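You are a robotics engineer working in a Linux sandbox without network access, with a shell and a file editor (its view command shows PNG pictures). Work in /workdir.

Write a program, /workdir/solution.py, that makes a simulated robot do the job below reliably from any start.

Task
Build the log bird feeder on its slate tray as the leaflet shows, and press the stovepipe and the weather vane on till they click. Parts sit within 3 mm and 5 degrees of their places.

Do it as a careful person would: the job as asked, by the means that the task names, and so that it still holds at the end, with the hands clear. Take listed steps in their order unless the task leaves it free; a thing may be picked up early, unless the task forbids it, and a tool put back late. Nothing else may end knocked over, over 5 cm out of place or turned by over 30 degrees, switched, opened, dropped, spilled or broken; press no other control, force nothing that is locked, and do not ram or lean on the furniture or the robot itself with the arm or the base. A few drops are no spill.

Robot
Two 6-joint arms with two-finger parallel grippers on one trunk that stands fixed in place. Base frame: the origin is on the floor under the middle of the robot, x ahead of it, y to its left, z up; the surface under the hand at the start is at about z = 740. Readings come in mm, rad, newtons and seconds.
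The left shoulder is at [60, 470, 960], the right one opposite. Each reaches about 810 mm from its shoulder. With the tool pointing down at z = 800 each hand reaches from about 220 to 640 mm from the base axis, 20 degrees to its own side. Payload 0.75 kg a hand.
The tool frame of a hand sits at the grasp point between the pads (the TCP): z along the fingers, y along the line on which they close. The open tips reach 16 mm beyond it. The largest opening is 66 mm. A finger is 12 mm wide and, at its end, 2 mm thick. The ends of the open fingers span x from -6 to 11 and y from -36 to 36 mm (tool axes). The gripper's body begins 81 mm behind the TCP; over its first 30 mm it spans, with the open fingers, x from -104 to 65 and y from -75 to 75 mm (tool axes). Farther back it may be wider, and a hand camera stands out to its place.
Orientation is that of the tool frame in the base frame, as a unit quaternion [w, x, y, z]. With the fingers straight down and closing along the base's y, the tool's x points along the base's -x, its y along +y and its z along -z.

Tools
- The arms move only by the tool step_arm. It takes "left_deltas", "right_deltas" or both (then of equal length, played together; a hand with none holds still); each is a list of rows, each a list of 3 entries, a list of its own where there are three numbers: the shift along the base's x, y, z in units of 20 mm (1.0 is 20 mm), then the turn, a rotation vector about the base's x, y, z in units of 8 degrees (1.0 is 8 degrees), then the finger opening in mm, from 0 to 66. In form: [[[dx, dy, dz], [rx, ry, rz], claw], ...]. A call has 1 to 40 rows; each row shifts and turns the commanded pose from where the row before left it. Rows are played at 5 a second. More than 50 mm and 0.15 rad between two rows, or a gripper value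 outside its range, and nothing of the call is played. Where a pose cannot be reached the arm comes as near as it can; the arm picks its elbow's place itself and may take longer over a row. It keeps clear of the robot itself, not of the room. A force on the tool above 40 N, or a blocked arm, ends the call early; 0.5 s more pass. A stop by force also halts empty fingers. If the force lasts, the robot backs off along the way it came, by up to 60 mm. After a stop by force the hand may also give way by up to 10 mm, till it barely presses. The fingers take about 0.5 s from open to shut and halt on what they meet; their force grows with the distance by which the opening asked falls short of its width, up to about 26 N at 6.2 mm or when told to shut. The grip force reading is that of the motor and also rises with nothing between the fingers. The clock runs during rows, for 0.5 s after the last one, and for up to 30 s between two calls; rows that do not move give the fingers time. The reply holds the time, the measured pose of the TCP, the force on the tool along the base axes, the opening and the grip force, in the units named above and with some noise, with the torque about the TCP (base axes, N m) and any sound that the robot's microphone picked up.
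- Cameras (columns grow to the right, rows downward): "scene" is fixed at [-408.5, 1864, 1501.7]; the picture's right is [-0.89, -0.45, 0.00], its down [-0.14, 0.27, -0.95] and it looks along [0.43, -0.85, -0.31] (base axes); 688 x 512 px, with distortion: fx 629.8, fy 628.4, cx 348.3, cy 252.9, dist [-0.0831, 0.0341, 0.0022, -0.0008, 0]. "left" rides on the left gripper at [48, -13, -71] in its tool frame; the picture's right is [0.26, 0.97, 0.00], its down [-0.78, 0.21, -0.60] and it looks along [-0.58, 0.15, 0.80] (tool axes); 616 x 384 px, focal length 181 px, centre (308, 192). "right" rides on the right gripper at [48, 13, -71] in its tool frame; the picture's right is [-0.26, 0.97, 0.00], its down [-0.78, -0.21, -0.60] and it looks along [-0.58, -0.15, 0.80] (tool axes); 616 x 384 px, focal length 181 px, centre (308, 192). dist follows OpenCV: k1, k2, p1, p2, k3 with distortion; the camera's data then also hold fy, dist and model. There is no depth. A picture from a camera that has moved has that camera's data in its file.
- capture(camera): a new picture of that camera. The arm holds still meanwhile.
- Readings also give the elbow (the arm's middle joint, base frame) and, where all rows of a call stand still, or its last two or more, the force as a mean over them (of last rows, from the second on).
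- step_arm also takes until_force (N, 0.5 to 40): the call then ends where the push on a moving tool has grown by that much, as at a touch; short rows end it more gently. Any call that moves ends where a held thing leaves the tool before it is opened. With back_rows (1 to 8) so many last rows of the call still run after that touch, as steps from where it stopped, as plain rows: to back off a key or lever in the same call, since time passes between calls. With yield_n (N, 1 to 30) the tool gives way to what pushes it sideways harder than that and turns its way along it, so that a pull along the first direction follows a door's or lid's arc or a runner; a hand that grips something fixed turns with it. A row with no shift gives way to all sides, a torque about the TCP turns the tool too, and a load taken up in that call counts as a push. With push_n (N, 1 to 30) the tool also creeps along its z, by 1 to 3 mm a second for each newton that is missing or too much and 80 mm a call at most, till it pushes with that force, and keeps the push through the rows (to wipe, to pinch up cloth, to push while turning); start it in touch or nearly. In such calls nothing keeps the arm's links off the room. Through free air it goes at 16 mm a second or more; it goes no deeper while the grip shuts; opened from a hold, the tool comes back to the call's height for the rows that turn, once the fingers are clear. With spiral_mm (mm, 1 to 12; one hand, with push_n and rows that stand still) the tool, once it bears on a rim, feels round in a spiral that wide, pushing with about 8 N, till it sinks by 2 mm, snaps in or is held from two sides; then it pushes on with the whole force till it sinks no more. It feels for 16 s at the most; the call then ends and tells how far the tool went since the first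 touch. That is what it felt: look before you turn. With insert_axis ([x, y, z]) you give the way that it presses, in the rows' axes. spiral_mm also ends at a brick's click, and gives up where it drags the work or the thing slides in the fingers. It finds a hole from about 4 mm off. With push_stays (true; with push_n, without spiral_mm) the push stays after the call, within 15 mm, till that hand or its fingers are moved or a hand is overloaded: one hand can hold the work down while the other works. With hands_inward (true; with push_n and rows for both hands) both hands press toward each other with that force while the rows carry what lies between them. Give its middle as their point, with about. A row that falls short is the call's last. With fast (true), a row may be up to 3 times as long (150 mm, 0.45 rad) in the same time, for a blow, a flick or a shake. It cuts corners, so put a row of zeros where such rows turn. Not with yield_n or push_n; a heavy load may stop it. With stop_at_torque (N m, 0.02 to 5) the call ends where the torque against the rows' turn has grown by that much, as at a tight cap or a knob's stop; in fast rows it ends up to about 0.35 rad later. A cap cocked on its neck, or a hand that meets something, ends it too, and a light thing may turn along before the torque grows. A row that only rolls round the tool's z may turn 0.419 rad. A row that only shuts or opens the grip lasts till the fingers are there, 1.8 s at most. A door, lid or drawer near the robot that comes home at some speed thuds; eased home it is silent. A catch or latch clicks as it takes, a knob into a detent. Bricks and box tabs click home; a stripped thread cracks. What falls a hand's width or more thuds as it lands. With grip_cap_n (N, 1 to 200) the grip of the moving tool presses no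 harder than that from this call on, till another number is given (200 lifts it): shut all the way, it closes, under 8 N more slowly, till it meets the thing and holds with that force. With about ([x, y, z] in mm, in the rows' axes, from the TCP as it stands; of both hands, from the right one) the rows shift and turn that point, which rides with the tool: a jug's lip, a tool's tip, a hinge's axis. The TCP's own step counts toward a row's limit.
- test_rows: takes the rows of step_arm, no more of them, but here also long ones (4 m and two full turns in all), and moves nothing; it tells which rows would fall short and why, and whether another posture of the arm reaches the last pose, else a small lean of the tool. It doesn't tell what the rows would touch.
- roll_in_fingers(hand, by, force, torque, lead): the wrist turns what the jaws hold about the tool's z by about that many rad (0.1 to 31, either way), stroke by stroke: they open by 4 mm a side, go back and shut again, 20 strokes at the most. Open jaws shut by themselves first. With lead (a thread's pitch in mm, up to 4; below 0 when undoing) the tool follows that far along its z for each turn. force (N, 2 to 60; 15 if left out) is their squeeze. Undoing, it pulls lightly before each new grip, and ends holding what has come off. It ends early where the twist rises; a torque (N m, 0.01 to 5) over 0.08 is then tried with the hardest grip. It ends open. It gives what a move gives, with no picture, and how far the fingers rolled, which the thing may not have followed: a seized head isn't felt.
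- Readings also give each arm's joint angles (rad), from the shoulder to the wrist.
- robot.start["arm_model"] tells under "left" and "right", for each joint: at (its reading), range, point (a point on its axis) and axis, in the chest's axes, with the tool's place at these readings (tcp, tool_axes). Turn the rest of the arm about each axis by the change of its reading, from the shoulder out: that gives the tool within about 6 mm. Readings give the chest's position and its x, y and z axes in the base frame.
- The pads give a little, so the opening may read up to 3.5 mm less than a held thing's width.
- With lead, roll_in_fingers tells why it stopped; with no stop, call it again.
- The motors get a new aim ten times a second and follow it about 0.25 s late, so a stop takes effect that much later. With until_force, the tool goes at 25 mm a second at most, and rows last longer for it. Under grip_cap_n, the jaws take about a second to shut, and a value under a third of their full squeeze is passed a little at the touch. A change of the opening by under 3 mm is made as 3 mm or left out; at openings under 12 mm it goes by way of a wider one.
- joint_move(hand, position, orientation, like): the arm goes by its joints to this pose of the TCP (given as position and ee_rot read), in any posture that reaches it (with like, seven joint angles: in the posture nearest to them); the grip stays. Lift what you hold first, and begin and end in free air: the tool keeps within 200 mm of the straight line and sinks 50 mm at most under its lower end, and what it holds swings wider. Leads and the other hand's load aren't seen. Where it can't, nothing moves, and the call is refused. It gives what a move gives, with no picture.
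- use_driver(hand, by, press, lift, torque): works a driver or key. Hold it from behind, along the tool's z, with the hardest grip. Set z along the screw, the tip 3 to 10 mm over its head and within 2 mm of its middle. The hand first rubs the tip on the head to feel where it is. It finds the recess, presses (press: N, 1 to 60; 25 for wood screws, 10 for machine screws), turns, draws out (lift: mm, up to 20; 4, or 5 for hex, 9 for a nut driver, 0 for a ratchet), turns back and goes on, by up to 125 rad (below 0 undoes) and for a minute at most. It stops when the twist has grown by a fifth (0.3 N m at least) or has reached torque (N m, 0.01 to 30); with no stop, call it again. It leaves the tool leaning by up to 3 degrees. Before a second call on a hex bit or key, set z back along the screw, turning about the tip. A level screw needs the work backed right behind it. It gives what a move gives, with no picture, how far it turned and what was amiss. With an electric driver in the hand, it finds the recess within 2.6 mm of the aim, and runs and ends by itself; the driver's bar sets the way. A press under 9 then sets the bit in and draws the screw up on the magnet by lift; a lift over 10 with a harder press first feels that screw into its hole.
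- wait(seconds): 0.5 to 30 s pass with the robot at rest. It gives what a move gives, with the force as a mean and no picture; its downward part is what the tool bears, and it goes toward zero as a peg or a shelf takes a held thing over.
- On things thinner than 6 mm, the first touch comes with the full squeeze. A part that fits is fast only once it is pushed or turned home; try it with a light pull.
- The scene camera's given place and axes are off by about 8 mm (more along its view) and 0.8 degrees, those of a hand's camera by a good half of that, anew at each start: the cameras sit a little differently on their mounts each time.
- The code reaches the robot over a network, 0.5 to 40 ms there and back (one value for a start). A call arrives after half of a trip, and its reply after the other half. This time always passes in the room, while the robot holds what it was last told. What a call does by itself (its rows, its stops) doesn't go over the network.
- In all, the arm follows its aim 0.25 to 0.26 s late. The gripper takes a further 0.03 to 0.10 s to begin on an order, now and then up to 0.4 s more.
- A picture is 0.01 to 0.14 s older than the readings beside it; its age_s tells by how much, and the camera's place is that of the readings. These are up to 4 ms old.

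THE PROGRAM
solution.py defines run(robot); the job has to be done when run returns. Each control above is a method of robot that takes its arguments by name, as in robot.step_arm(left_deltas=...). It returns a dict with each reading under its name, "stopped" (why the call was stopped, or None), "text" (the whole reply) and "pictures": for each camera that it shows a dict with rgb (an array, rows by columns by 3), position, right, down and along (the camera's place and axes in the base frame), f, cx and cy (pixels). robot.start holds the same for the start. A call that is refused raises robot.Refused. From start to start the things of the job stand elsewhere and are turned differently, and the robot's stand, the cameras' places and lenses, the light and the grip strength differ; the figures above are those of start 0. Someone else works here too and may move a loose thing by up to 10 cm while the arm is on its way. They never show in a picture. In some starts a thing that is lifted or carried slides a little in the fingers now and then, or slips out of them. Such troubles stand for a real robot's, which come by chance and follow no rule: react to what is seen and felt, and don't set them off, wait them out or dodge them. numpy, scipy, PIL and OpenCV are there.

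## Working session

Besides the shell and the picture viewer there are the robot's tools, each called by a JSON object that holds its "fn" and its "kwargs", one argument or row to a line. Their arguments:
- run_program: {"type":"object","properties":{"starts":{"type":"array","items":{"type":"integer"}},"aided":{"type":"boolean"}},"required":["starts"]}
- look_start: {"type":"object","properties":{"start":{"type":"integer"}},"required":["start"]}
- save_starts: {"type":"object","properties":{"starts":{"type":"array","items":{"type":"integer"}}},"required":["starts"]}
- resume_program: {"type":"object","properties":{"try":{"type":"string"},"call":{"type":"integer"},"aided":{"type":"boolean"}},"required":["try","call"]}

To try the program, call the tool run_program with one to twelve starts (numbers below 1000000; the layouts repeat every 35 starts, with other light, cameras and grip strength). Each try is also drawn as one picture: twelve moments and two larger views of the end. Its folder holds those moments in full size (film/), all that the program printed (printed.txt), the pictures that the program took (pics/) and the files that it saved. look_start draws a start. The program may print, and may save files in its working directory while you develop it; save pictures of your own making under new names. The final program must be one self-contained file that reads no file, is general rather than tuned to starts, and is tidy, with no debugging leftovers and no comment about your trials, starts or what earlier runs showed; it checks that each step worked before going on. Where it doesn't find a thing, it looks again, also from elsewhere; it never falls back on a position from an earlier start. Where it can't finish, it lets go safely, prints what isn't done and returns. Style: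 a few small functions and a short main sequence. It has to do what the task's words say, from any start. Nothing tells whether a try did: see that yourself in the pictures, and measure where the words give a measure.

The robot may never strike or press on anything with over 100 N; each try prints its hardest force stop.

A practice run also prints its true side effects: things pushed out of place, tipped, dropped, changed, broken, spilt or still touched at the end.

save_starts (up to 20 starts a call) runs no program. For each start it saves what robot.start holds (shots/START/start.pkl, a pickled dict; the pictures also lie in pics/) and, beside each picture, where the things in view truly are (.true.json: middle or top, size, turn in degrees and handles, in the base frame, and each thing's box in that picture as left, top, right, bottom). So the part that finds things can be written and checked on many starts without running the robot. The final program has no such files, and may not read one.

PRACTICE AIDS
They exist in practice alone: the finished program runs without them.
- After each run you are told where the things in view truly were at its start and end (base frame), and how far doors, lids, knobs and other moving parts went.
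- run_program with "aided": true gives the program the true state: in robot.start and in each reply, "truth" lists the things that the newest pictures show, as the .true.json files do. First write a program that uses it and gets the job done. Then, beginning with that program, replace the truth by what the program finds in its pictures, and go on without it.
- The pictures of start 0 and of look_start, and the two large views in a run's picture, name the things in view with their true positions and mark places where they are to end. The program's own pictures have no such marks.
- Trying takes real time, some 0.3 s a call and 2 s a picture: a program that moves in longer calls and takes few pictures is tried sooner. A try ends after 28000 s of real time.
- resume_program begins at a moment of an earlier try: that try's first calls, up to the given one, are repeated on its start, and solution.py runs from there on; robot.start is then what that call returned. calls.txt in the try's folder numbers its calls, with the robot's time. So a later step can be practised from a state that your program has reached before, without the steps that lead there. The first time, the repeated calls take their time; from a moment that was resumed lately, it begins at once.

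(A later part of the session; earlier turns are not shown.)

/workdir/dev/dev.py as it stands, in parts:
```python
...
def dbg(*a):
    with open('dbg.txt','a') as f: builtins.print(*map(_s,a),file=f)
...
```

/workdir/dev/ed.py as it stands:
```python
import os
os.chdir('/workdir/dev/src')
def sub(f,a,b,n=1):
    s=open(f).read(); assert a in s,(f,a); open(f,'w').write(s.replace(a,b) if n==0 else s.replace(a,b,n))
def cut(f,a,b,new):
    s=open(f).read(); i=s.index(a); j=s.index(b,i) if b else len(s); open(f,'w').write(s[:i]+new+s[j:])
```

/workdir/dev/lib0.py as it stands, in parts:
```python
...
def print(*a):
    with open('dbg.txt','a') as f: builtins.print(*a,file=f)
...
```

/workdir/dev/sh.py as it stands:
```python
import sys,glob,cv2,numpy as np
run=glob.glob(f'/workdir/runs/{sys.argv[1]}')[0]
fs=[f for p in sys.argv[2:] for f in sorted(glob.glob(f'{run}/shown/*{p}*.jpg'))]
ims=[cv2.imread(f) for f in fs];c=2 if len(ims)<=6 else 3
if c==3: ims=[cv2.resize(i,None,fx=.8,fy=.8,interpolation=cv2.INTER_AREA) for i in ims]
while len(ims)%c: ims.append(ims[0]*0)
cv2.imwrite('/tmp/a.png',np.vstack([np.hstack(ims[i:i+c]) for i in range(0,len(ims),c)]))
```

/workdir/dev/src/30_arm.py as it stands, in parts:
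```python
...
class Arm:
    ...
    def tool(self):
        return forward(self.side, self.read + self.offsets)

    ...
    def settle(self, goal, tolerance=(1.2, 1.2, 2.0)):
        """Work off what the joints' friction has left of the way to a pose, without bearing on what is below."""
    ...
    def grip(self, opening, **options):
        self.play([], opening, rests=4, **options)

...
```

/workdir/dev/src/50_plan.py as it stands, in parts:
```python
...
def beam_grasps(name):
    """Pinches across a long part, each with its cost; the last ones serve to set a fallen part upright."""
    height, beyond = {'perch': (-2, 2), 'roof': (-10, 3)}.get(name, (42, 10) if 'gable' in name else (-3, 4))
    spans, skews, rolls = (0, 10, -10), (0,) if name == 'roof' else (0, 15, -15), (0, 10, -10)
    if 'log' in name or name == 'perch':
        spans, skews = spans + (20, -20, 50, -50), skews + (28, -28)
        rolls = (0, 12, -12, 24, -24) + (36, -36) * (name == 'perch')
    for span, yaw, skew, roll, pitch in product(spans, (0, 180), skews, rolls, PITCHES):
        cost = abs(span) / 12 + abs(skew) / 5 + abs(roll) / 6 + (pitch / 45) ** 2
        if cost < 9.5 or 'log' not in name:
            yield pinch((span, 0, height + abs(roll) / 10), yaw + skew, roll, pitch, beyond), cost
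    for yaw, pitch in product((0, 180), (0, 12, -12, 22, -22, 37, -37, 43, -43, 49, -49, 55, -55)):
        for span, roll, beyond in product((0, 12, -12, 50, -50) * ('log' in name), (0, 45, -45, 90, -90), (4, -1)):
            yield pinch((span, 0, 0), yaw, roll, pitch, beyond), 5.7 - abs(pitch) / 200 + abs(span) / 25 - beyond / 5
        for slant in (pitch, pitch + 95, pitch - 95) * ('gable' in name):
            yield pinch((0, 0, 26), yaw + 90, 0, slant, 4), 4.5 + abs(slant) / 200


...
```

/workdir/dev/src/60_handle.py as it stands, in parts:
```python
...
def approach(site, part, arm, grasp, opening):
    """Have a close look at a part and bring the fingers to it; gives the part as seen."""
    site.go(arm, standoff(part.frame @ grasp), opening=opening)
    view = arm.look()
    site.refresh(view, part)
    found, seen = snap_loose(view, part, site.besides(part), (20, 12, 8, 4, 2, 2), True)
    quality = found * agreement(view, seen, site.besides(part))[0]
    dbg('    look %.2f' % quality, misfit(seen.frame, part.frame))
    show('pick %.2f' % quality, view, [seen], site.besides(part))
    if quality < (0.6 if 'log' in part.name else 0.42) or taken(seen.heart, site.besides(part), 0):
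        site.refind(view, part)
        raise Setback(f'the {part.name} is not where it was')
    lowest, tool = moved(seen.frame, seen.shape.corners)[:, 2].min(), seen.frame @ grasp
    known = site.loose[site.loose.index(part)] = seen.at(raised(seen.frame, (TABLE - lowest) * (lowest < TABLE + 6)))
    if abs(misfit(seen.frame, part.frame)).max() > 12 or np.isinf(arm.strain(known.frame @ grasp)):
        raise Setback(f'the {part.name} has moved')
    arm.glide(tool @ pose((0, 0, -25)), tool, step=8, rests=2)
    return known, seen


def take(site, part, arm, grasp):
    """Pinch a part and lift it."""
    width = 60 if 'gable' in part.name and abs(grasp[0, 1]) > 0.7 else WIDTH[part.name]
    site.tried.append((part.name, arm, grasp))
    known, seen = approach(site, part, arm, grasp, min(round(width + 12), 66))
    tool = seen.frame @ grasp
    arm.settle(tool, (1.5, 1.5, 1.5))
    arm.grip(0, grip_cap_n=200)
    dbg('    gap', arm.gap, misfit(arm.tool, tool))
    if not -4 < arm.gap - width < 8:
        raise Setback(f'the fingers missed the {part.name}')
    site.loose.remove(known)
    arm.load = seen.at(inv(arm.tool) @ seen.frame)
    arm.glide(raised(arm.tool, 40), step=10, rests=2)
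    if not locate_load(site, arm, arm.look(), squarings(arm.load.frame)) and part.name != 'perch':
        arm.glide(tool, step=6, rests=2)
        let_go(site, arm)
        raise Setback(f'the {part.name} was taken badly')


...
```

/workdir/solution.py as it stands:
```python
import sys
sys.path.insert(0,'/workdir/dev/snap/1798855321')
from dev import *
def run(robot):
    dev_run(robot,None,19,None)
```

View /tmp/a.png

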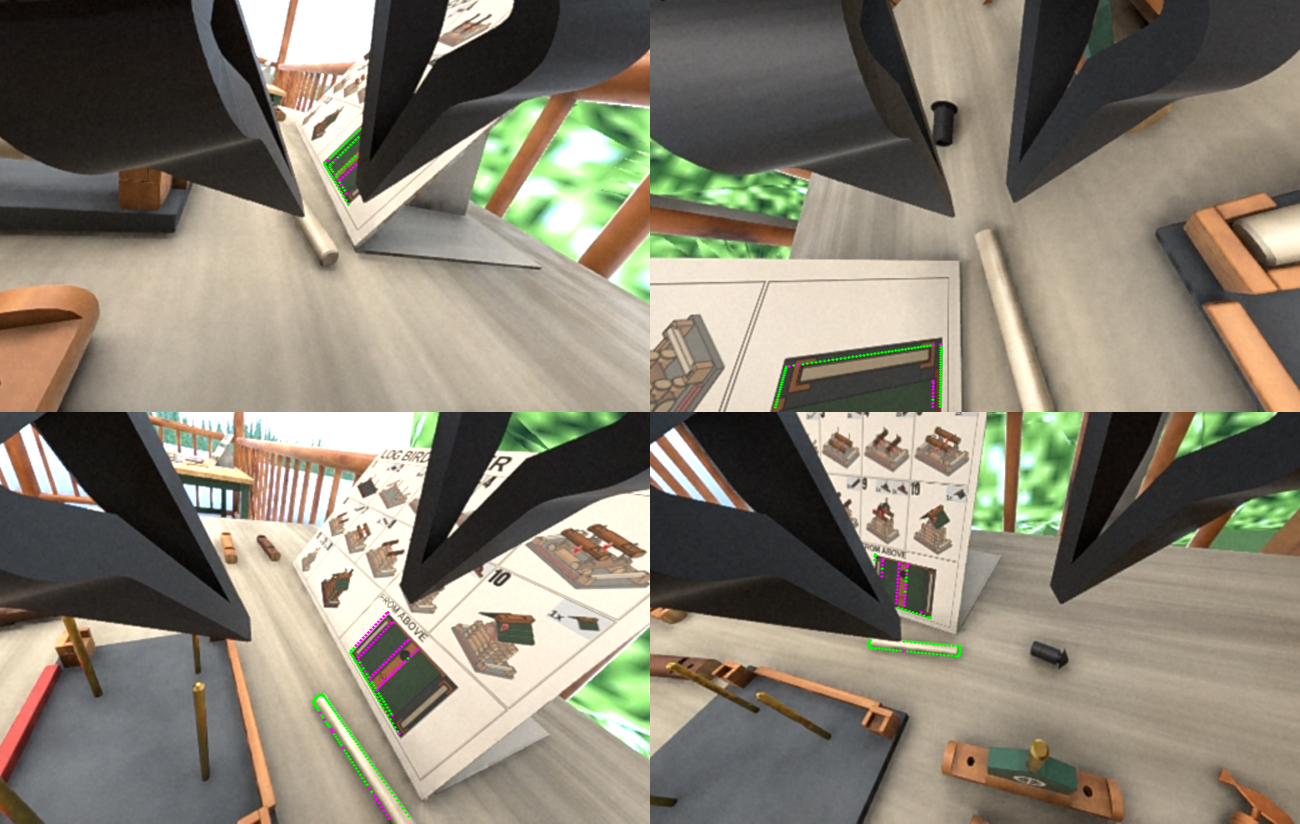

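```bash
cd /workdir; grep -A22 "STEP 1 " runs/033_start46/dbg.txt | cut -c1-170; grep -h "start .* grasp \([5-9]\|1[0-9]\)\.[0-9]" runs/03[3-9]_*/dbg.txt runs/040*/dbg.txt -A8 | grep "start\|gap\|SETB" | grep -A2 "grasp \([5-9]\|1[0-9]\)\.[0-9]" | cut -c1-140 | head -70
```

```text
STEP 1 perch call 86 t 248 cpu 35
  start perch [655.5 -72.6 746.2] right cost 17.4 grasp 9.1 staged
    look 0.56 [0.1 -0.7 -0.6 -0.0 -0.1 0.0]
      settle [-0.8 1.7 -3.6]
      settle [-1.4 1.5 -3.6]
      settle [-2.4 0.7 -3.4]
    gap 12.20 [-1.9 -4.1 -1.0 1.3 -0.5 -0.0]
    load 0.82 [0.6 4.2 -0.4 28.9 0.6 0.5]
  stage [296.9 6.6 746.0] 111.02
    load 0.97 [-0.0 0.2 -0.6 -0.1 0.5 -0.2]
      settle [-1.8 -0.2 -4.9]
      settle [-2.4 -1.7 -4.5]
      settle [-2.1 -2.1 -3.8]
  start perch [299.2 8.9 746.0] left cost 0.3 grasp 0.1 direct
    look 0.80 [5.6 -1.6 -1.1 -0.0 -0.4 -1.3]
      settle [-2.0 -0.3 1.6]
      settle [-0.8 2.4 -2.2]
      settle [0.1 1.3 -1.8]
    gap 10.90 [-0.5 -0.3 -1.6 -0.3 -0.3 0.1]
    load 0.88 [0.7 -0.1 -0.2 -0.4 0.4 -0.3]
    load 0.93 [-0.2 -0.1 -0.1 -0.0 0.4 -0.0]
    sight 0.89 [-0.2 0.6 -0.3 0.1 -0.2 0.1]
      settle [-0.7 1.1 -0.8]
  start long log [767.4 283.0 752.2] left cost 18.8 grasp 11.1 staged
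    gap 21.90 [-2.5 -7.0 -2.4 1.4 -0.4 -0.2]
  SETBACK stopped in row 3 (left hand): the held thing left the tool; the commanded pose is now the measured one
  start long log [784.5 272.1 752.0] left cost 21.7 grasp 13.8 staged
    gap 0.00 [0.9 6.6 4.0 0.2 -0.0 -0.2]
  SETBACK the fingers missed the long log
  start long log [783.1 272.2 752.0] left cost 21.4 grasp 13.6 staged
  SETBACK the long log is not where it was
  start long log [796.8 242.0 752.3] left cost inf grasp 0.0 direct
  start perch [655.5 -72.6 746.2] right cost 17.4 grasp 9.1 staged
    gap 12.20 [-1.9 -4.1 -1.0 1.3 -0.5 -0.0]
  start short log [578.2 60.8 751.0] left cost 11.5 grasp 5.9 staged
    gap 25.30 [0.9 -2.4 -1.0 0.4 -0.1 0.5]
  start short log [206.6 -337.0 754.0] right cost 13.6 grasp 8.0 staged
  SETBACK the short log is not where it was
  start short log [306.5 -185.2 813.3] right cost 4.0 grasp 0.0 staged
  start green gable [535.7 -136.5 752.8] right cost 19.1 grasp 5.1 staged
    gap 58.90 [-5.1 0.5 -6.3 -0.4 -0.5 0.2]
  start long log [766.5 284.3 751.6] left cost 14.1 grasp 5.8 staged
    gap 24.00 [1.7 2.9 -0.6 -0.5 0.2 0.2]
  start pipe [689.5 -333.8 751.0] right cost 11.7 grasp 5.3 staged
    gap 17.00 [-1.4 -0.9 1.2 -0.0 -0.1 -0.2]
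  start pipe [491.3 -296.9 750.8] right cost 2.3 grasp 1.1 direct
  start short log [580.5 -62.6 753.0] right cost 15.2 grasp 8.8 staged
  start short log [645.8 64.7 752.8] left cost 13.5 grasp 6.8 staged
    gap 22.60 [0.2 -2.6 -0.4 0.9 -0.1 0.1]
  start pipe [664.9 -90.4 751.0] right cost 15.7 grasp 6.5 staged
  SETBACK the pipe has moved
  start pipe [667.5 -89.5 750.8] right cost 16.5 grasp 7.3 staged
    gap 16.90 [-2.3 -0.0 0.4 -0.1 -0.9 -0.5]
  start short log [759.3 331.3 751.6] left cost 12.2 grasp 5.8 staged
    gap 24.50 [0.2 0.5 0.3 -0.4 0.1 0.3]
  start short log [577.9 58.3 752.1] left cost 11.8 grasp 5.9 staged
    gap 25.30 [1.1 -1.1 -0.2 0.4 0.3 -0.1]
  start short log [788.1 312.3 750.1] left cost 14.9 grasp 7.9 staged
    gap 24.30 [-0.7 -0.2 0.8 -0.1 0.1 -0.4]
  start vane [584.4 -31.7 748.6] right cost 23.6 grasp 8.3 staged
    gap 14.60 [1.9 1.4 -0.9 -0.4 0.2 -0.3]
  start short log [529.7 93.2 751.1] left cost 10.0 grasp 5.8 staged
  SETBACK the short log has moved
  start short log [529.6 91.9 751.8] left cost 4.2 grasp 0.2 staged
--
  start short log [599.1 -61.4 751.3] right cost 12.3 grasp 6.8 staged
    gap 22.40 [-0.0 0.2 0.5 -0.0 -0.4 -0.2]
  start short log [499.3 -454.1 751.8] right cost 0.5 grasp 0.2 direct
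  start pipe [614.0 -109.3 750.5] right cost 12.2 grasp 5.1 staged
    gap 16.60 [-0.6 0.8 -0.4 0.3 0.0 0.0]
  start pipe [490.6 -245.9 750.8] right cost 2.3 grasp 1.1 direct
  start short log [625.0 55.8 752.1] left cost 12.8 grasp 6.6 staged
    gap 22.80 [1.1 1.4 1.4 -0.0 -0.3 0.1]
  start short log [634.4 50.9 751.0] left cost 14.0 grasp 7.8 staged
    gap 24.10 [-0.3 1.6 0.3 -1.2 -0.1 0.4]
  start vane [641.4 -123.0 748.1] right cost 20.1 grasp 6.8 staged
    gap 14.80 [1.5 2.8 -0.5 -1.2 0.2 -0.0]
  start long log [282.8 -7.9 751.9] right cost 10.2 grasp 5.8 staged
    gap 24.20 [-0.7 1.4 -0.1 -0.6 -0.1 0.2]
  start short log [625.8 -65.4 753.1] right cost 14.2 grasp 6.4 staged
    gap 22.80 [-0.0 0.7 -0.0 0.1 -0.3 0.0]
  start perch [656.6 -76.2 746.0] right cost 18.6 grasp 11.6 staged
  SETBACK the perch is not where it was
  start perch [658.4 -73.3 745.8] right cost 17.8 grasp 10.2 staged
  SETBACK stopped in row 4 (right hand): the held thing left the tool; the commanded pose is now the measured one
  start perch [659.7 -75.8 746.1] right cost 17.8 grasp 9.1 staged
  SETBACK the perch is not where it was
  start perch [693.5 36.2 746.7] left cost inf grasp 0.0 direct
--
  start perch [673.7 -72.0 746.0] right cost 16.9 grasp 10.2 staged
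  start green gable [565.8 -224.3 751.9] right cost 7.1 grasp 0.0 staged
    gap 10.80 [0.9 -0.0 -0.6 0.0 0.1 -0.1]
  start perch [673.7 -72.0 746.0] right cost 16.9 grasp 10.2 staged
```

```bash
cd /workdir; grep -H -B1 "look 0.\(2[5-9]\|3[0-9]\|4[0-9]\)" runs/03[0-9]_*/dbg.txt runs/040*/dbg.txt | grep -v "^--" | paste - - | grep -v " log " | sed 's/runs\///g; s/dbg.txt//g' | cut -c1-190
cat > dev/e_.py <<'E'
from ed import *
sub('50_plan.py',"""        spans, skews = spans + (20, -20, 50, -50), skews + (28, -28)
        rolls = (0, 12, -12, 24, -24) + (36, -36) * (name == 'perch')
""","""        spans, skews, rolls = spans + (20, -20, 50, -50), skews + (28, -28), (0, 12, -12, 24, -24)
    if name == 'perch':
        spans, rolls = spans + (35, -35), rolls + (30, -30, 36, -36)
""")
sub('50_plan.py',"if cost < 9.5 or 'log' not in name:","if cost < (13 if name == 'perch' else 9.5):")
sub('60_handle.py',"""    arm.settle(tool, (1.5, 1.5, 1.5))
    arm.grip(0, grip_cap_n=200)
    dbg('    gap'""","""    arm.settle(tool, (1.5, 1.5, 1.5))
    if abs(tool[2, 1]) > 0.3 and arm.tool[2, 3] > tool[2, 3] + 1.5:  # the lower finger is on the table till it closes
        arm.grip(width + 4)
        arm.settle(tool, (2.5, 2.5, 1))
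    arm.grip(0, grip_cap_n=200)
    dbg('    gap'""")
sub('60_handle.py',"(0.6 if 'log' in part.name else 0.42)","(0.6 if 'log' in part.name else 0.33 if part.name == 'perch' else 0.42)")
E
cd dev; python e_.py; cd ..; python dev/build.py dev - 2; cat dev/build.py
```

```text
035_start8/-  start vane [274.7 -46.0 748.9] left cost 0.7 grasp 0.1 direct	035_start8/:    look 0.49 [-4.9 0.5 -0.1 -0.1 0.0 0.2]
038_start23/-  start vane [385.5 -253.5 748.9] right cost 0.9 grasp 0.4 direct	038_start23/:    look 0.37 [-5.2 -1.0 -0.3 -0.0 -0.0 -0.6]
039_start31/-  start vane [479.3 -129.5 748.9] right cost 0.9 grasp 0.4 direct	039_start31/:    look 0.37 [-3.1 1.5 -0.1 0.0 0.0 -0.5]
039_start9/-  start vane [563.3 -366.9 748.8] right cost 0.0 grasp 0.0 direct	039_start9/:    look 0.40 [-1.7 0.6 -0.5 0.1 -15.0 0.3]
040_start1026/-  start perch [656.6 -76.2 746.0] right cost 18.6 grasp 11.6 staged	040_start1026/:    look 0.41 [0.8 -1.3 -0.0 -0.0 -0.0 -0.3]
040_start1026/-  start perch [674.2 -72.3 746.0] right cost 18.5 grasp 10.2 staged	040_start1026/:    look 0.48 [-7.0 -0.5 1.3 -0.0 0.0 8.1]
"""python dev/build.py final | dev [state] [upto]"""
import sys,glob,re
if sys.argv[1]=='final':
    parts=[open(f).read().strip('\n') for f in sorted(glob.glob('/workdir/dev/src/*.py'))]
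    s='\n\n\n'.join(parts)+'\n'
    s=''.join(l for l in s.splitlines(True) if not re.match(r'\s*(dbg|show)\(',l))
    assert 'dbg' not in s and 'show(' not in s
    compile(s,'solution.py','exec')
    open('/workdir/solution.py','w').write(s);print(len(s.splitlines()),'lines; longest',max(map(len,s.splitlines())))
else:
    import shutil,os,time
    snap='/workdir/dev/snap/%d'%time.time();os.makedirs(snap)
    shutil.copytree('/workdir/dev/src',snap+'/src');open(snap+'/dev.py','w').write(open('/workdir/dev/dev.py').read().replace('/workdir/dev/src',snap+'/src'))
    shutil.copy('/workdir/dev/hooks.py',snap)
    state=sys.argv[2] if len(sys.argv)>2 and sys.argv[2]!='-' else None
    upto=int(sys.argv[3]) if len(sys.argv)>3 else 19
    open('/workdir/solution.py','w').write(f"import sys\nsys.path.insert(0,{snap!r})\nfrom dev import *\ndef run(robot):\n    dev_run(robot,{state!r},{upto},{sys.argv[4] if len(sys.argv)>4 else None!r})\n")
```

{"fn": "run_program", "kwargs": {
  "starts": [1026,46,81,116]
}}

```text
start 1026: the program ran to its end; ended at 317 s after 131 calls; force stops 0; side effects: none; picture: runs/041_start1026/film.png
truly, at the start (base frame, mm): birch perch middle [352.0, -39.0, 746.0], turned -23.0 degrees; birch perch middle [651.0, -74.0, 746.0], turned 97.0 degrees; long log middle [428.0, 533.0, 752.0], turned 106.0 degrees; long log middle [380.0, 372.0, 752.0], turned -88.0 degrees; short log middle [315.0, 315.0, 752.0], turned -74.0 degrees; short log middle [356.0, 175.0, 752.0], turned 14.0 degrees; long log middle [437.0, 378.0, 752.0], turned -81.0 degrees; long log middle [497.0, 370.0, 752.0], turned -98.0 degrees; short log middle [316.0, 71.0, 752.0], turned 101.0 degrees; short log middle [425.0, 250.0, 752.0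], turned -13.0 degrees; long log middle [554.0, 404.0, 752.0], turned -87.0 degrees; long log middle [615.0, 375.0, 752.0], turned -93.0 degrees; short log middle [703.0, 374.0, 752.0], turned -89.0 degrees; short log middle [551.0, 205.0, 752.0], turned -81.0 degrees; red gable middle [509.0, -254.0, 789.0], turned -96.0 degrees; green gable middle [559.0, -223.0, 789.0], turned -87.0 degrees
truly, at the end (base frame, mm): birch perch middle [504.0, -93.0, 776.0], turned 0.0 degrees; birch perch middle [504.0, 93.0, 776.0], turned 0.0 degrees; long log middle [428.0, 533.0, 752.0], turned 106.0 degrees; long log middle [380.0, 372.0, 752.0], turned -88.0 degrees; short log middle [315.0, 315.0, 752.0], turned -74.0 degrees; short log middle [356.0, 175.0, 752.0], turned 14.0 degrees; long log middle [437.0, 378.0, 752.0], turned -81.0 degrees; long log middle [497.0, 370.0, 752.0], turned -98.0 degrees; short log middle [316.0, 71.0, 752.0], turned 101.0 degrees; short log middle [425.0, 250.0, 752.0], turned -13.0 degrees; long log middle [554.0, 404.0, 752.0], turned -87.0 degrees; long log middle [615.0, 375.0, 752.0], turned -93.0 degrees; short log middle [703.0, 374.0, 752.0], turned -89.0 degrees; short log middle [551.0, 205.0, 752.0], turned -81.0 degrees; red gable middle [509.0, -254.0, 789.0], turned -96.0 degrees; green gable middle [559.0, -223.0, 789.0], turned -87.0 degrees

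start 46: the program ran to its end; ended at 564 s after 236 calls; force stops 0; side effects: none; picture: runs/041_start46/film.png
truly, at the start (base frame, mm): birch perch middle [352.0, -39.0, 746.0], turned -23.0 degrees; birch perch middle [651.0, -74.0, 746.0], turned 97.0 degrees; long log middle [427.0, 533.0, 752.0], turned 106.0 degrees; long log middle [380.0, 372.0, 752.0], turned -88.0 degrees; short log middle [315.0, 315.0, 752.0], turned -74.0 degrees; short log middle [356.0, 176.0, 752.0], turned 14.0 degrees; long log middle [437.0, 378.0, 752.0], turned -81.0 degrees; long log middle [496.0, 370.0, 752.0], turned -98.0 degrees; short log middle [316.0, 71.0, 752.0], turned 101.0 degrees; short log middle [425.0, 250.0, 752.0], turned -13.0 degrees; long log middle [554.0, 404.0, 752.0], turned -87.0 degrees; long log middle [615.0, 375.0, 752.0], turned -93.0 degrees; short log middle [703.0, 375.0, 752.0], turned -89.0 degrees; short log middle [551.0, 205.0, 752.0], turned -81.0 degrees; red gable middle [509.0, -253.0, 789.0], turned -96.0 degrees; green gable middle [559.0, -222.0, 789.0], turned -87.0 degrees
truly, at the end (base frame, mm): birch perch middle [505.0, -93.0, 776.0], turned 0.0 degrees; birch perch middle [505.0, 93.0, 776.0], turned 0.0 degrees; long log middle [427.0, 533.0, 752.0], turned 106.0 degrees; long log middle [380.0, 372.0, 752.0], turned -88.0 degrees; short log middle [315.0, 315.0, 752.0], turned -74.0 degrees; short log middle [356.0, 176.0, 752.0], turned 14.0 degrees; long log middle [437.0, 378.0, 752.0], turned -81.0 degrees; long log middle [496.0, 370.0, 752.0], turned -98.0 degrees; short log middle [316.0, 71.0, 752.0], turned 101.0 degrees; short log middle [425.0, 250.0, 752.0], turned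 -13.0 degrees; long log middle [554.0, 404.0, 752.0], turned -87.0 degrees; long log middle [615.0, 375.0, 752.0], turned -93.0 degrees; short log middle [703.0, 375.0, 752.0], turned -89.0 degrees; short log middle [551.0, 205.0, 752.0], turned -81.0 degrees; red gable middle [509.0, -253.0, 789.0], turned -96.0 degrees; green gable middle [268.0, -148.0, 789.0], turned 0.0 degrees

start 81: the program ran to its end; ended at 384 s after 154 calls; force stops 0; side effects: none; picture: runs/041_start81/film.png
truly, at the start (base frame, mm): birch perch middle [352.0, -39.0, 746.0], turned -23.0 degrees; birch perch middle [651.0, -74.0, 746.0], turned 97.0 degrees; long log middle [428.0, 533.0, 752.0], turned 106.0 degrees; long log middle [380.0, 372.0, 752.0], turned -88.0 degrees; short log middle [315.0, 315.0, 752.0], turned -74.0 degrees; short log middle [356.0, 175.0, 752.0], turned 14.0 degrees; long log middle [437.0, 378.0, 752.0], turned -81.0 degrees; long log middle [497.0, 370.0, 752.0], turned -98.0 degrees; short log middle [316.0, 71.0, 752.0], turned 101.0 degrees; short log middle [425.0, 250.0, 752.0], turned -13.0 degrees; long log middle [554.0, 404.0, 752.0], turned -87.0 degrees; long log middle [615.0, 375.0, 752.0], turned -93.0 degrees; short log middle [703.0, 374.0, 752.0], turned -89.0 degrees; short log middle [551.0, 205.0, 752.0], turned -81.0 degrees; red gable middle [509.0, -254.0, 789.0], turned -96.0 degrees; green gable middle [559.0, -223.0, 789.0], turned -87.0 degrees
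truly, at the end (base frame, mm): birch perch middle [505.0, -93.0, 776.0], turned 0.0 degrees; birch perch middle [505.0, 93.0, 776.0], turned 0.0 degrees; long log middle [428.0, 533.0, 752.0], turned 106.0 degrees; short log middle [356.0, 175.0, 752.0], turned 14.0 degrees; long log middle [437.0, 378.0, 752.0], turned -81.0 degrees; long log middle [497.0, 370.0, 752.0], turned -98.0 degrees; short log middle [316.0, 71.0, 752.0], turned 101.0 degrees; long log middle [554.0, 404.0, 752.0], turned -87.0 degrees; long log middle [615.0, 375.0, 752.0], turned -93.0 degrees; short log middle [703.0, 374.0, 752.0], turned -89.0 degrees; short log middle [551.0, 205.0, 752.0], turned -81.0 degrees; red gable middle [509.0, -254.0, 789.0], turned -96.0 degrees; green gable middle [559.0, -223.0, 789.0], turned -87.0 degrees; shingled roof middle [384.0, -260.0, 773.0], turned 82.0 degrees; stovepipe middle [676.0, -238.0, 751.0], turned 0.0 degrees

start 116: the program ran to its end; ended at 387 s after 163 calls; force stops 0; side effects: none; picture: runs/041_start116/film.png
truly, at the start (base frame, mm): birch perch middle [352.0, -39.0, 746.0], turned -23.0 degrees; birch perch middle [651.0, -74.0, 746.0], turned 97.0 degrees; long log middle [428.0, 533.0, 752.0], turned 106.0 degrees; long log middle [380.0, 372.0, 752.0], turned -88.0 degrees; short log middle [315.0, 315.0, 752.0], turned -74.0 degrees; short log middle [356.0, 175.0, 752.0], turned 14.0 degrees; long log middle [437.0, 378.0, 752.0], turned -81.0 degrees; long log middle [497.0, 370.0, 752.0], turned -98.0 degrees; short log middle [316.0, 71.0, 752.0], turned 101.0 degrees; short log middle [425.0, 250.0, 752.0], turned -13.0 degrees; long log middle [554.0, 404.0, 752.0],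 turned -87.0 degrees; long log middle [615.0, 375.0, 752.0], turned -93.0 degrees; short log middle [703.0, 374.0, 752.0], turned -89.0 degrees; short log middle [551.0, 205.0, 752.0], turned -81.0 degrees; red gable middle [509.0, -254.0, 789.0], turned -96.0 degrees; green gable middle [559.0, -223.0, 789.0], turned -87.0 degrees
truly, at the end (base frame, mm): birch perch middle [505.0, -93.0, 776.0], turned -180.0 degrees; birch perch middle [505.0, 93.0, 776.0], turned 0.0 degrees; long log middle [428.0, 533.0, 752.0], turned 106.0 degrees; long log middle [380.0, 372.0, 752.0], turned -88.0 degrees; short log middle [315.0, 315.0, 752.0], turned -74.0 degrees; short log middle [356.0, 175.0, 752.0], turned 14.0 degrees; long log middle [437.0, 378.0, 752.0], turned -81.0 degrees; long log middle [497.0, 370.0, 752.0], turned -98.0 degrees; short log middle [316.0, 71.0, 752.0], turned 101.0 degrees; short log middle [425.0, 250.0, 752.0], turned -13.0 degrees; long log middle [554.0, 404.0, 752.0], turned -87.0 degrees; long log middle [615.0, 375.0, 752.0], turned -93.0 degrees; short log middle [703.0, 374.0, 752.0], turned -89.0 degrees; short log middle [551.0, 205.0, 752.0], turned -81.0 degrees; red gable middle [509.0, -254.0, 789.0], turned -96.0 degrees; green gable middle [559.0, -223.0, 789.0], turned -87.0 degrees
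```

```bash
cd /workdir; for s in 1026 46 81 116; do echo "== $s"; grep -A400 "STEP 1 " runs/041_start$s/dbg.txt | grep -v "sight\|inspect\|hanging\|rival" | cut -c1-150 | head -48; done
```

```text
== 1026
STEP 1 perch call 85 t 213 cpu 34
  start perch [660.1 -72.0 745.8] right cost 16.3 grasp 6.9 staged
    look 0.70 [-1.4 2.8 0.8 -0.0 -0.1 1.8]
      settle [-0.8 -0.5 -3.1] 8.30
      settle [-1.3 -0.7 -3.0] 10.40
      settle [-1.2 -0.7 -2.8] 10.40
      settle [-0.3 -0.8 -1.0] 7.80
      settle [-0.4 -0.9 -1.2] 6.60
      settle [0.8 0.1 -1.1] -6.80
    gap 12.50 [0.4 1.3 -0.6 -0.1 -0.2 -0.3]
    load 0.87 [2.4 -4.7 1.4 -27.5 -0.5 -12.6]
  stage [290.3 4.9 746.0] 109.19
    load 0.92 [0.0 0.0 0.0 0.4 1.0 -1.0]
      settle [-0.0 -1.3 -3.2] 10.40
      settle [-0.2 -1.4 -3.1] 9.60
      settle [-0.3 -1.5 -3.0] 11.90
  start perch [291.1 6.9 746.0] left cost 0.8 grasp 0.0 direct
    look 0.79 [-0.6 -2.0 -0.5 0.0 0.1 -1.7]
      settle [1.6 0.4 -1.4] 3.80
      settle [-1.8 -1.1 0.6] 2.50
      settle [-0.5 -0.4 0.5] 2.50
    gap 10.80 [0.1 0.6 0.4 0.0 -0.1 -0.4]
    load 1.00 [1.0 0.4 -0.4 0.0 0.9 -0.7]
    load 1.00 [-0.1 -0.1 -0.4 0.0 -0.2 0.1]
      settle [-2.0 0.0 -1.3] 3.20
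      settle [-1.3 0.7 -2.6] -5.00
      settle [-1.1 1.3 -2.5] -3.70
      settle [-1.0 -0.7 -1.1] 3.50
    nudged -1 left [0.5 0.8 0.5 -0.4 -0.1 0.4]
    perch [2.2 2.0]
END call 130 t 288 cpu 39
== 46
STEP 1 perch call 86 t 213 cpu 34
  start perch [655.3 -71.6 746.7] right cost 17.0 grasp 8.0 staged
    look 0.63 [-4.3 0.9 0.8 0.0 0.1 0.2]
      settle [-0.5 1.8 -0.7] 5.20
      settle [-0.9 1.5 -0.7] 4.50
      settle [-1.3 1.3 -0.8] 6.10
    gap 0.00 [-1.7 -3.5 -1.7 0.2 0.1 0.1]
  SETBACK the fingers missed the perch
  start perch [655.0 -76.0 746.1] right cost 17.3 grasp 8.0 staged
    look 0.17 [14.8 2.5 -0.9 0.0 0.0 0.7]
    refound perch [641.7 -20.0 745.8] 0.75
  SETBACK the perch is not where it was
  start perch [641.7 -20.0 745.8] left cost inf grasp 0.0 direct
  start perch [641.7 -20.0 745.8] right cost 20.3 grasp 11.6 staged
  start green gable [563.7 -221.0 751.8] right cost 7.1 grasp 0.1 staged
    look 0.98 [0.5 0.2 -0.3 0.5 0.4 -0.7]
      settle [-1.3 -0.1 -1.6] 3.70
      settle [-1.1 0.2 -1.1] -4.20
    gap 10.90 [0.6 1.5 -1.7 -0.3 0.3 0.5]
    load 1.08 [-0.2 1.0 0.1 -0.6 1.3 0.6]
  stage [271.4 -147.9 751.8] 179.64
    load 1.01 [0.3 0.2 -0.4 -0.3 -0.6 -0.3]
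      settle [-0.8 -0.2 -1.2] 3.90
  start perch [641.7 -20.0 745.8] right cost 20.8 grasp 11.8 staged
    look 0.60 [11.7 -1.9 -1.0 -0.0 -0.1 0.2]
  SETBACK the perch has moved
  start perch [641.7 -8.2 746.1] left cost inf grasp 0.0 direct
  start perch [641.7 -8.2 746.1] left cost inf grasp 0.0 direct
  start perch [641.7 -8.2 746.1] left cost inf grasp 0.0 direct
    lost perch [641.7 -8.2 746.1]
  SETBACK no perch can be reached
   search perch 1 ((0.47 (642.00 -19.00)) (0.32 (588.00 196.00)))
   search perch 1 ((0.62 (643.00 -18.00)) (0.30 (424.00 119.00)))
  start perch [643.0 -18.0 745.6] right cost 21.3 grasp 11.8 staged
    look 0.55 [8.6 0.5 -0.3 -0.0 -0.0 0.5]
  SETBACK the perch has moved
  start perch [641.2 -9.6 746.0] left cost inf grasp 0.0 direct
  start perch [641.2 -9.6 746.0] left cost inf grasp 0.0 direct
  start perch [641.2 -9.6 746.0] left cost inf grasp 0.0 direct
    lost perch [641.2 -9.6 746.0]
  SETBACK no perch can be reached
   search perch 1 ((0.34 (640.00 -18.00)) (0.27 (593.00 196.00)))
   search perch 1 ((0.49 (643.00 -19.00)) (0.39 (415.00 137.00)))
   search perch 14 ((0.40 (642.00 -19.00)) (0.35 (458.00 585.00)))
   search perch 14 ((0.49 (642.00 -20.00)))
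  start perch [642.3 -20.3 746.4] right cost 22.4 grasp 11.8 staged
    look 0.45 [0.2 -0.5 -0.6 -0.0 -0.0 0.0]
      settle [-0.6 1.6 -3.5] 8.00
== 81
STEP 1 perch call 115 t 271 cpu 40
  start perch [658.2 -74.6 745.9] right cost 17.2 grasp 8.0 staged
    look 0.67 [-0.6 0.1 -0.1 0.0 0.1 0.0]
      settle [2.1 -0.3 -2.5] 6.40
      settle [0.4 -1.2 -2.6] 5.20
      settle [-3.2 0.9 -2.6] 4.10
      settle [-1.9 0.6 -0.7] 4.70
    gap 12.20 [0.5 -2.2 -0.2 0.4 -0.1 0.0]
    load 0.92 [0.4 5.9 0.1 29.7 0.7 -6.4]
  stage [290.4 40.7 746.0] 95.70
    load 0.92 [-0.1 -0.0 -0.2 -0.0 0.3 -0.1]
      settle [1.6 -0.7 -3.4] 8.70
      settle [0.7 -1.3 -3.4] 9.20
      settle [0.4 -1.6 -3.3] 10.50
  start perch [291.1 43.4 746.0] left cost 0.8 grasp 0.0 direct
    look 0.77 [3.1 -2.4 -1.4 0.0 0.0 0.0]
      settle [0.9 0.6 -0.4] 3.10
    gap 10.80 [-0.6 -0.9 -0.2 0.0 -0.1 0.3]
    load 0.87 [0.6 -0.5 0.3 0.0 -0.3 -0.0]
    load 0.99 [-0.5 -0.4 0.1 0.0 0.8 -0.2]
      settle [1.5 -0.7 -0.4] 2.40
      settle [0.4 -0.1 0.1] 1.20
      settle [0.8 0.1 -1.0] 4.30
    nudged -1 left [-1.6 -0.3 -0.2 -0.0 0.1 -0.1]
    perch [2.2 2.0]
END call 153 t 338 cpu 44
== 116
STEP 1 perch call 90 t 216 cpu 34
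  start perch [657.5 -72.5 746.6] right cost 17.3 grasp 8.0 staged
    look 0.70 [1.5 -1.4 -1.4 0.0 -0.2 0.2]
  SETBACK the perch has moved
  start perch [658.7 -70.9 746.2] right cost 16.4 grasp 6.9 staged
    look 0.75 [1.2 -0.3 -2.2 -0.0 -0.1 -0.0]
  SETBACK the perch has moved
  start perch [658.9 -69.6 746.3] right cost 18.4 grasp 9.2 staged
    look 0.72 [-3.2 1.4 -1.5 -0.0 0.1 -0.1]
      settle [0.0 -0.9 -4.2] 8.00
      settle [-0.8 -1.2 -4.0] 9.20
      settle [-1.2 -1.2 -3.8] 13.20
      settle [0.4 2.8 -7.4] -6.40
      settle [0.2 0.7 -2.2] 10.00
      settle [-1.0 -0.5 -2.0] 10.30
    gap 10.80 [2.6 5.3 -1.6 -1.0 0.1 -0.1]
    load 0.95 [13.8 -2.7 3.2 -30.4 0.0 -6.2]
    load 0.96 [0.4 -0.4 -0.4 -0.0 -0.1 0.1]
      settle [-1.5 1.2 -1.3] 7.40
      settle [-0.2 0.1 -2.0] 2.60
      settle [1.1 0.1 -2.2] 2.70
      settle [0.2 0.1 0.9] 1.90
    nudged -1 left [-10.7 -5.6 0.3 -0.1 0.9 -0.6]
    perch [4.0 nan]
      settle [1.5 -0.3 -0.8] 3.60
    nudged 1 left [0.2 -0.0 5.0 -0.1 -0.3 -0.1]
    perch [4.5 nan]
  SETBACK the perch does not lie in its cradles
  start perch [510.6 93.3 778.0] left cost 2.9 grasp 0.0 direct
    look 0.65 [-12.7 2.0 -0.5 -0.0 0.1 4.0]
  SETBACK the perch has moved
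  start perch [497.9 95.3 777.5] left cost 4.8 grasp 2.0 direct
    look 0.75 [1.8 0.7 -0.1 -0.0 0.2 2.6]
      settle [0.9 -0.9 -1.0] 2.00
    gap 10.80 [-0.5 -0.8 -1.1 0.1 -0.1 -0.2]
    load 0.72 [-5.5 -3.4 0.4 -11.9 -1.2 -2.5]
    load 0.71 [7.0 -0.2 0.7 -0.1 -1.6 0.3]
      settle [0.6 3.1 -3.7] 4.30
      settle [0.4 2.9 -2.2] 10.50
      settle [0.4 2.8 -2.2] 11.30
      settle [1.3 -1.8 -0.0] 3.40
    nudged -1 left [-1.5 0.5 -0.5 0.0 0.0 0.1]
    perch [1.8 1.2]
END call 162 t 340 cpu 43
```

```bash
cd /workdir; grep -A400 "STEP 1 " runs/041_start46/dbg.txt | grep -v "sight\|inspect\|hanging\|rival" | cut -c1-150 | tail -n +48; ls runs/041_start46/shown | grep pick; python dev/sh.py 041_start46 $(ls runs/041_start46/shown | grep "pick.jpg" | sed -n '2p;3p' | sed 's/.jpg//')
```

```text
      settle [-0.6 1.6 -3.5] 8.00
      settle [-2.4 0.1 -3.4] 9.00
      settle [-2.2 0.3 -3.1] 9.90
      settle [-0.9 -0.4 -1.6] 7.10
      settle [0.2 -0.5 -1.6] 5.80
      settle [0.2 -0.4 -1.6] 6.90
    gap 10.50 [-2.5 -1.5 -1.8 0.1 -0.2 -0.2]
    load 0.85 [0.3 5.6 -0.6 27.8 0.2 -2.6]
  stage [279.3 6.2 746.0] 137.10
    load 0.87 [0.2 1.0 0.2 0.4 -0.3 0.6]
      settle [0.7 0.1 -1.3] 5.50
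  start perch [278.5 5.9 746.0] left cost 0.8 grasp 0.0 direct
    look 0.86 [4.5 -0.9 -1.2 -0.0 -0.1 -0.2]
      settle [-0.5 0.3 0.6] 2.80
    gap 10.90 [-1.0 -0.2 0.9 0.2 0.1 0.2]
    load 0.96 [-1.4 -0.1 0.3 0.2 0.3 -0.2]
    load 0.99 [-0.2 -0.1 -0.1 0.0 0.5 -0.0]
      settle [-1.6 -0.2 -0.3] 3.30
      settle [-0.9 0.8 -2.7] -4.30
      settle [0.1 0.4 0.5] 2.70
    nudged -1 left [0.3 0.7 -1.4 -0.1 0.0 -0.2]
    perch [1.8 1.8]
END call 235 t 487 cpu 72
0066_pick.jpg
0066_pick.pkl
0088_pick.jpg
0088_pick.pkl
0096_pick.jpg
0096_pick.pkl
0100_pick.jpg
0100_pick.pkl
0112_pick.jpg
0112_pick.pkl
0126_pick.jpg
0126_pick.pkl
0199_pick.jpg
0199_pick.pkl
0218_pick.jpg
0218_pick.pkl
```

View /tmp/a.png

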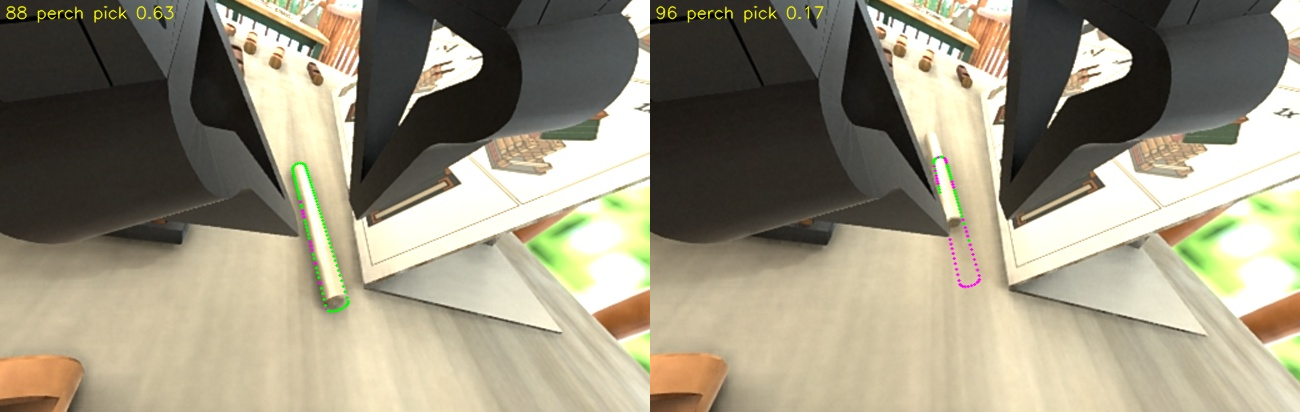

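```bash
cd /workdir; python - <<'E'
import glob,re,collections,os
R=collections.defaultdict(list)
for d in sorted(glob.glob('runs/0[2-4]*_start*')):
    run,s=re.match(r'runs/(\d+)_start(\d+)',d).groups()
    if os.path.exists(d+'/dbg.txt'):
        t=open(d+'/dbg.txt').read()
        if 'STEP 0' in t and ('STEP 5' in t or 'FAILURE' in t): R[int(s)%35].append(run+('+' if os.path.exists(d+'/state19.pkl') else '-'))
for k in range(35): print(k,' '.join(R[k]),end=' | ')
E
python dev/build.py dev; free -m; df -h /workdir | tail -1
```

```text
0 020- 022- 023- | 1 029- 033- 037- 039+ | 2 040+ | 3 040+ | 4 035- 039- | 5 033- | 6 035- 039+ | 7 040- | 8 035+ | 9 035- 039+ | 10 020- 029- 033- 037+ | 11 033+ 040- | 12 037+ | 13  | 14 037+ | 15 020- 022- 023- | 16  | 17 037+ | 18 038+ | 19 038+ | 20 029- 037+ | 21  | 22 038+ | 23 038+ | 24 038+ | 25 038+ | 26 029- 037+ | 27 038+ | 28 033+ | 29 038+ 039- | 30  | 31 039+ | 32 039+ | 33 033- 037+ | 34 039- 040+ |                total        used        free      shared  buff/cache   available
Mem:            3984         387        3281          13         585        3597
Swap:              0           0           0
/dev/vda        252G   15G   68G  18% /
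```

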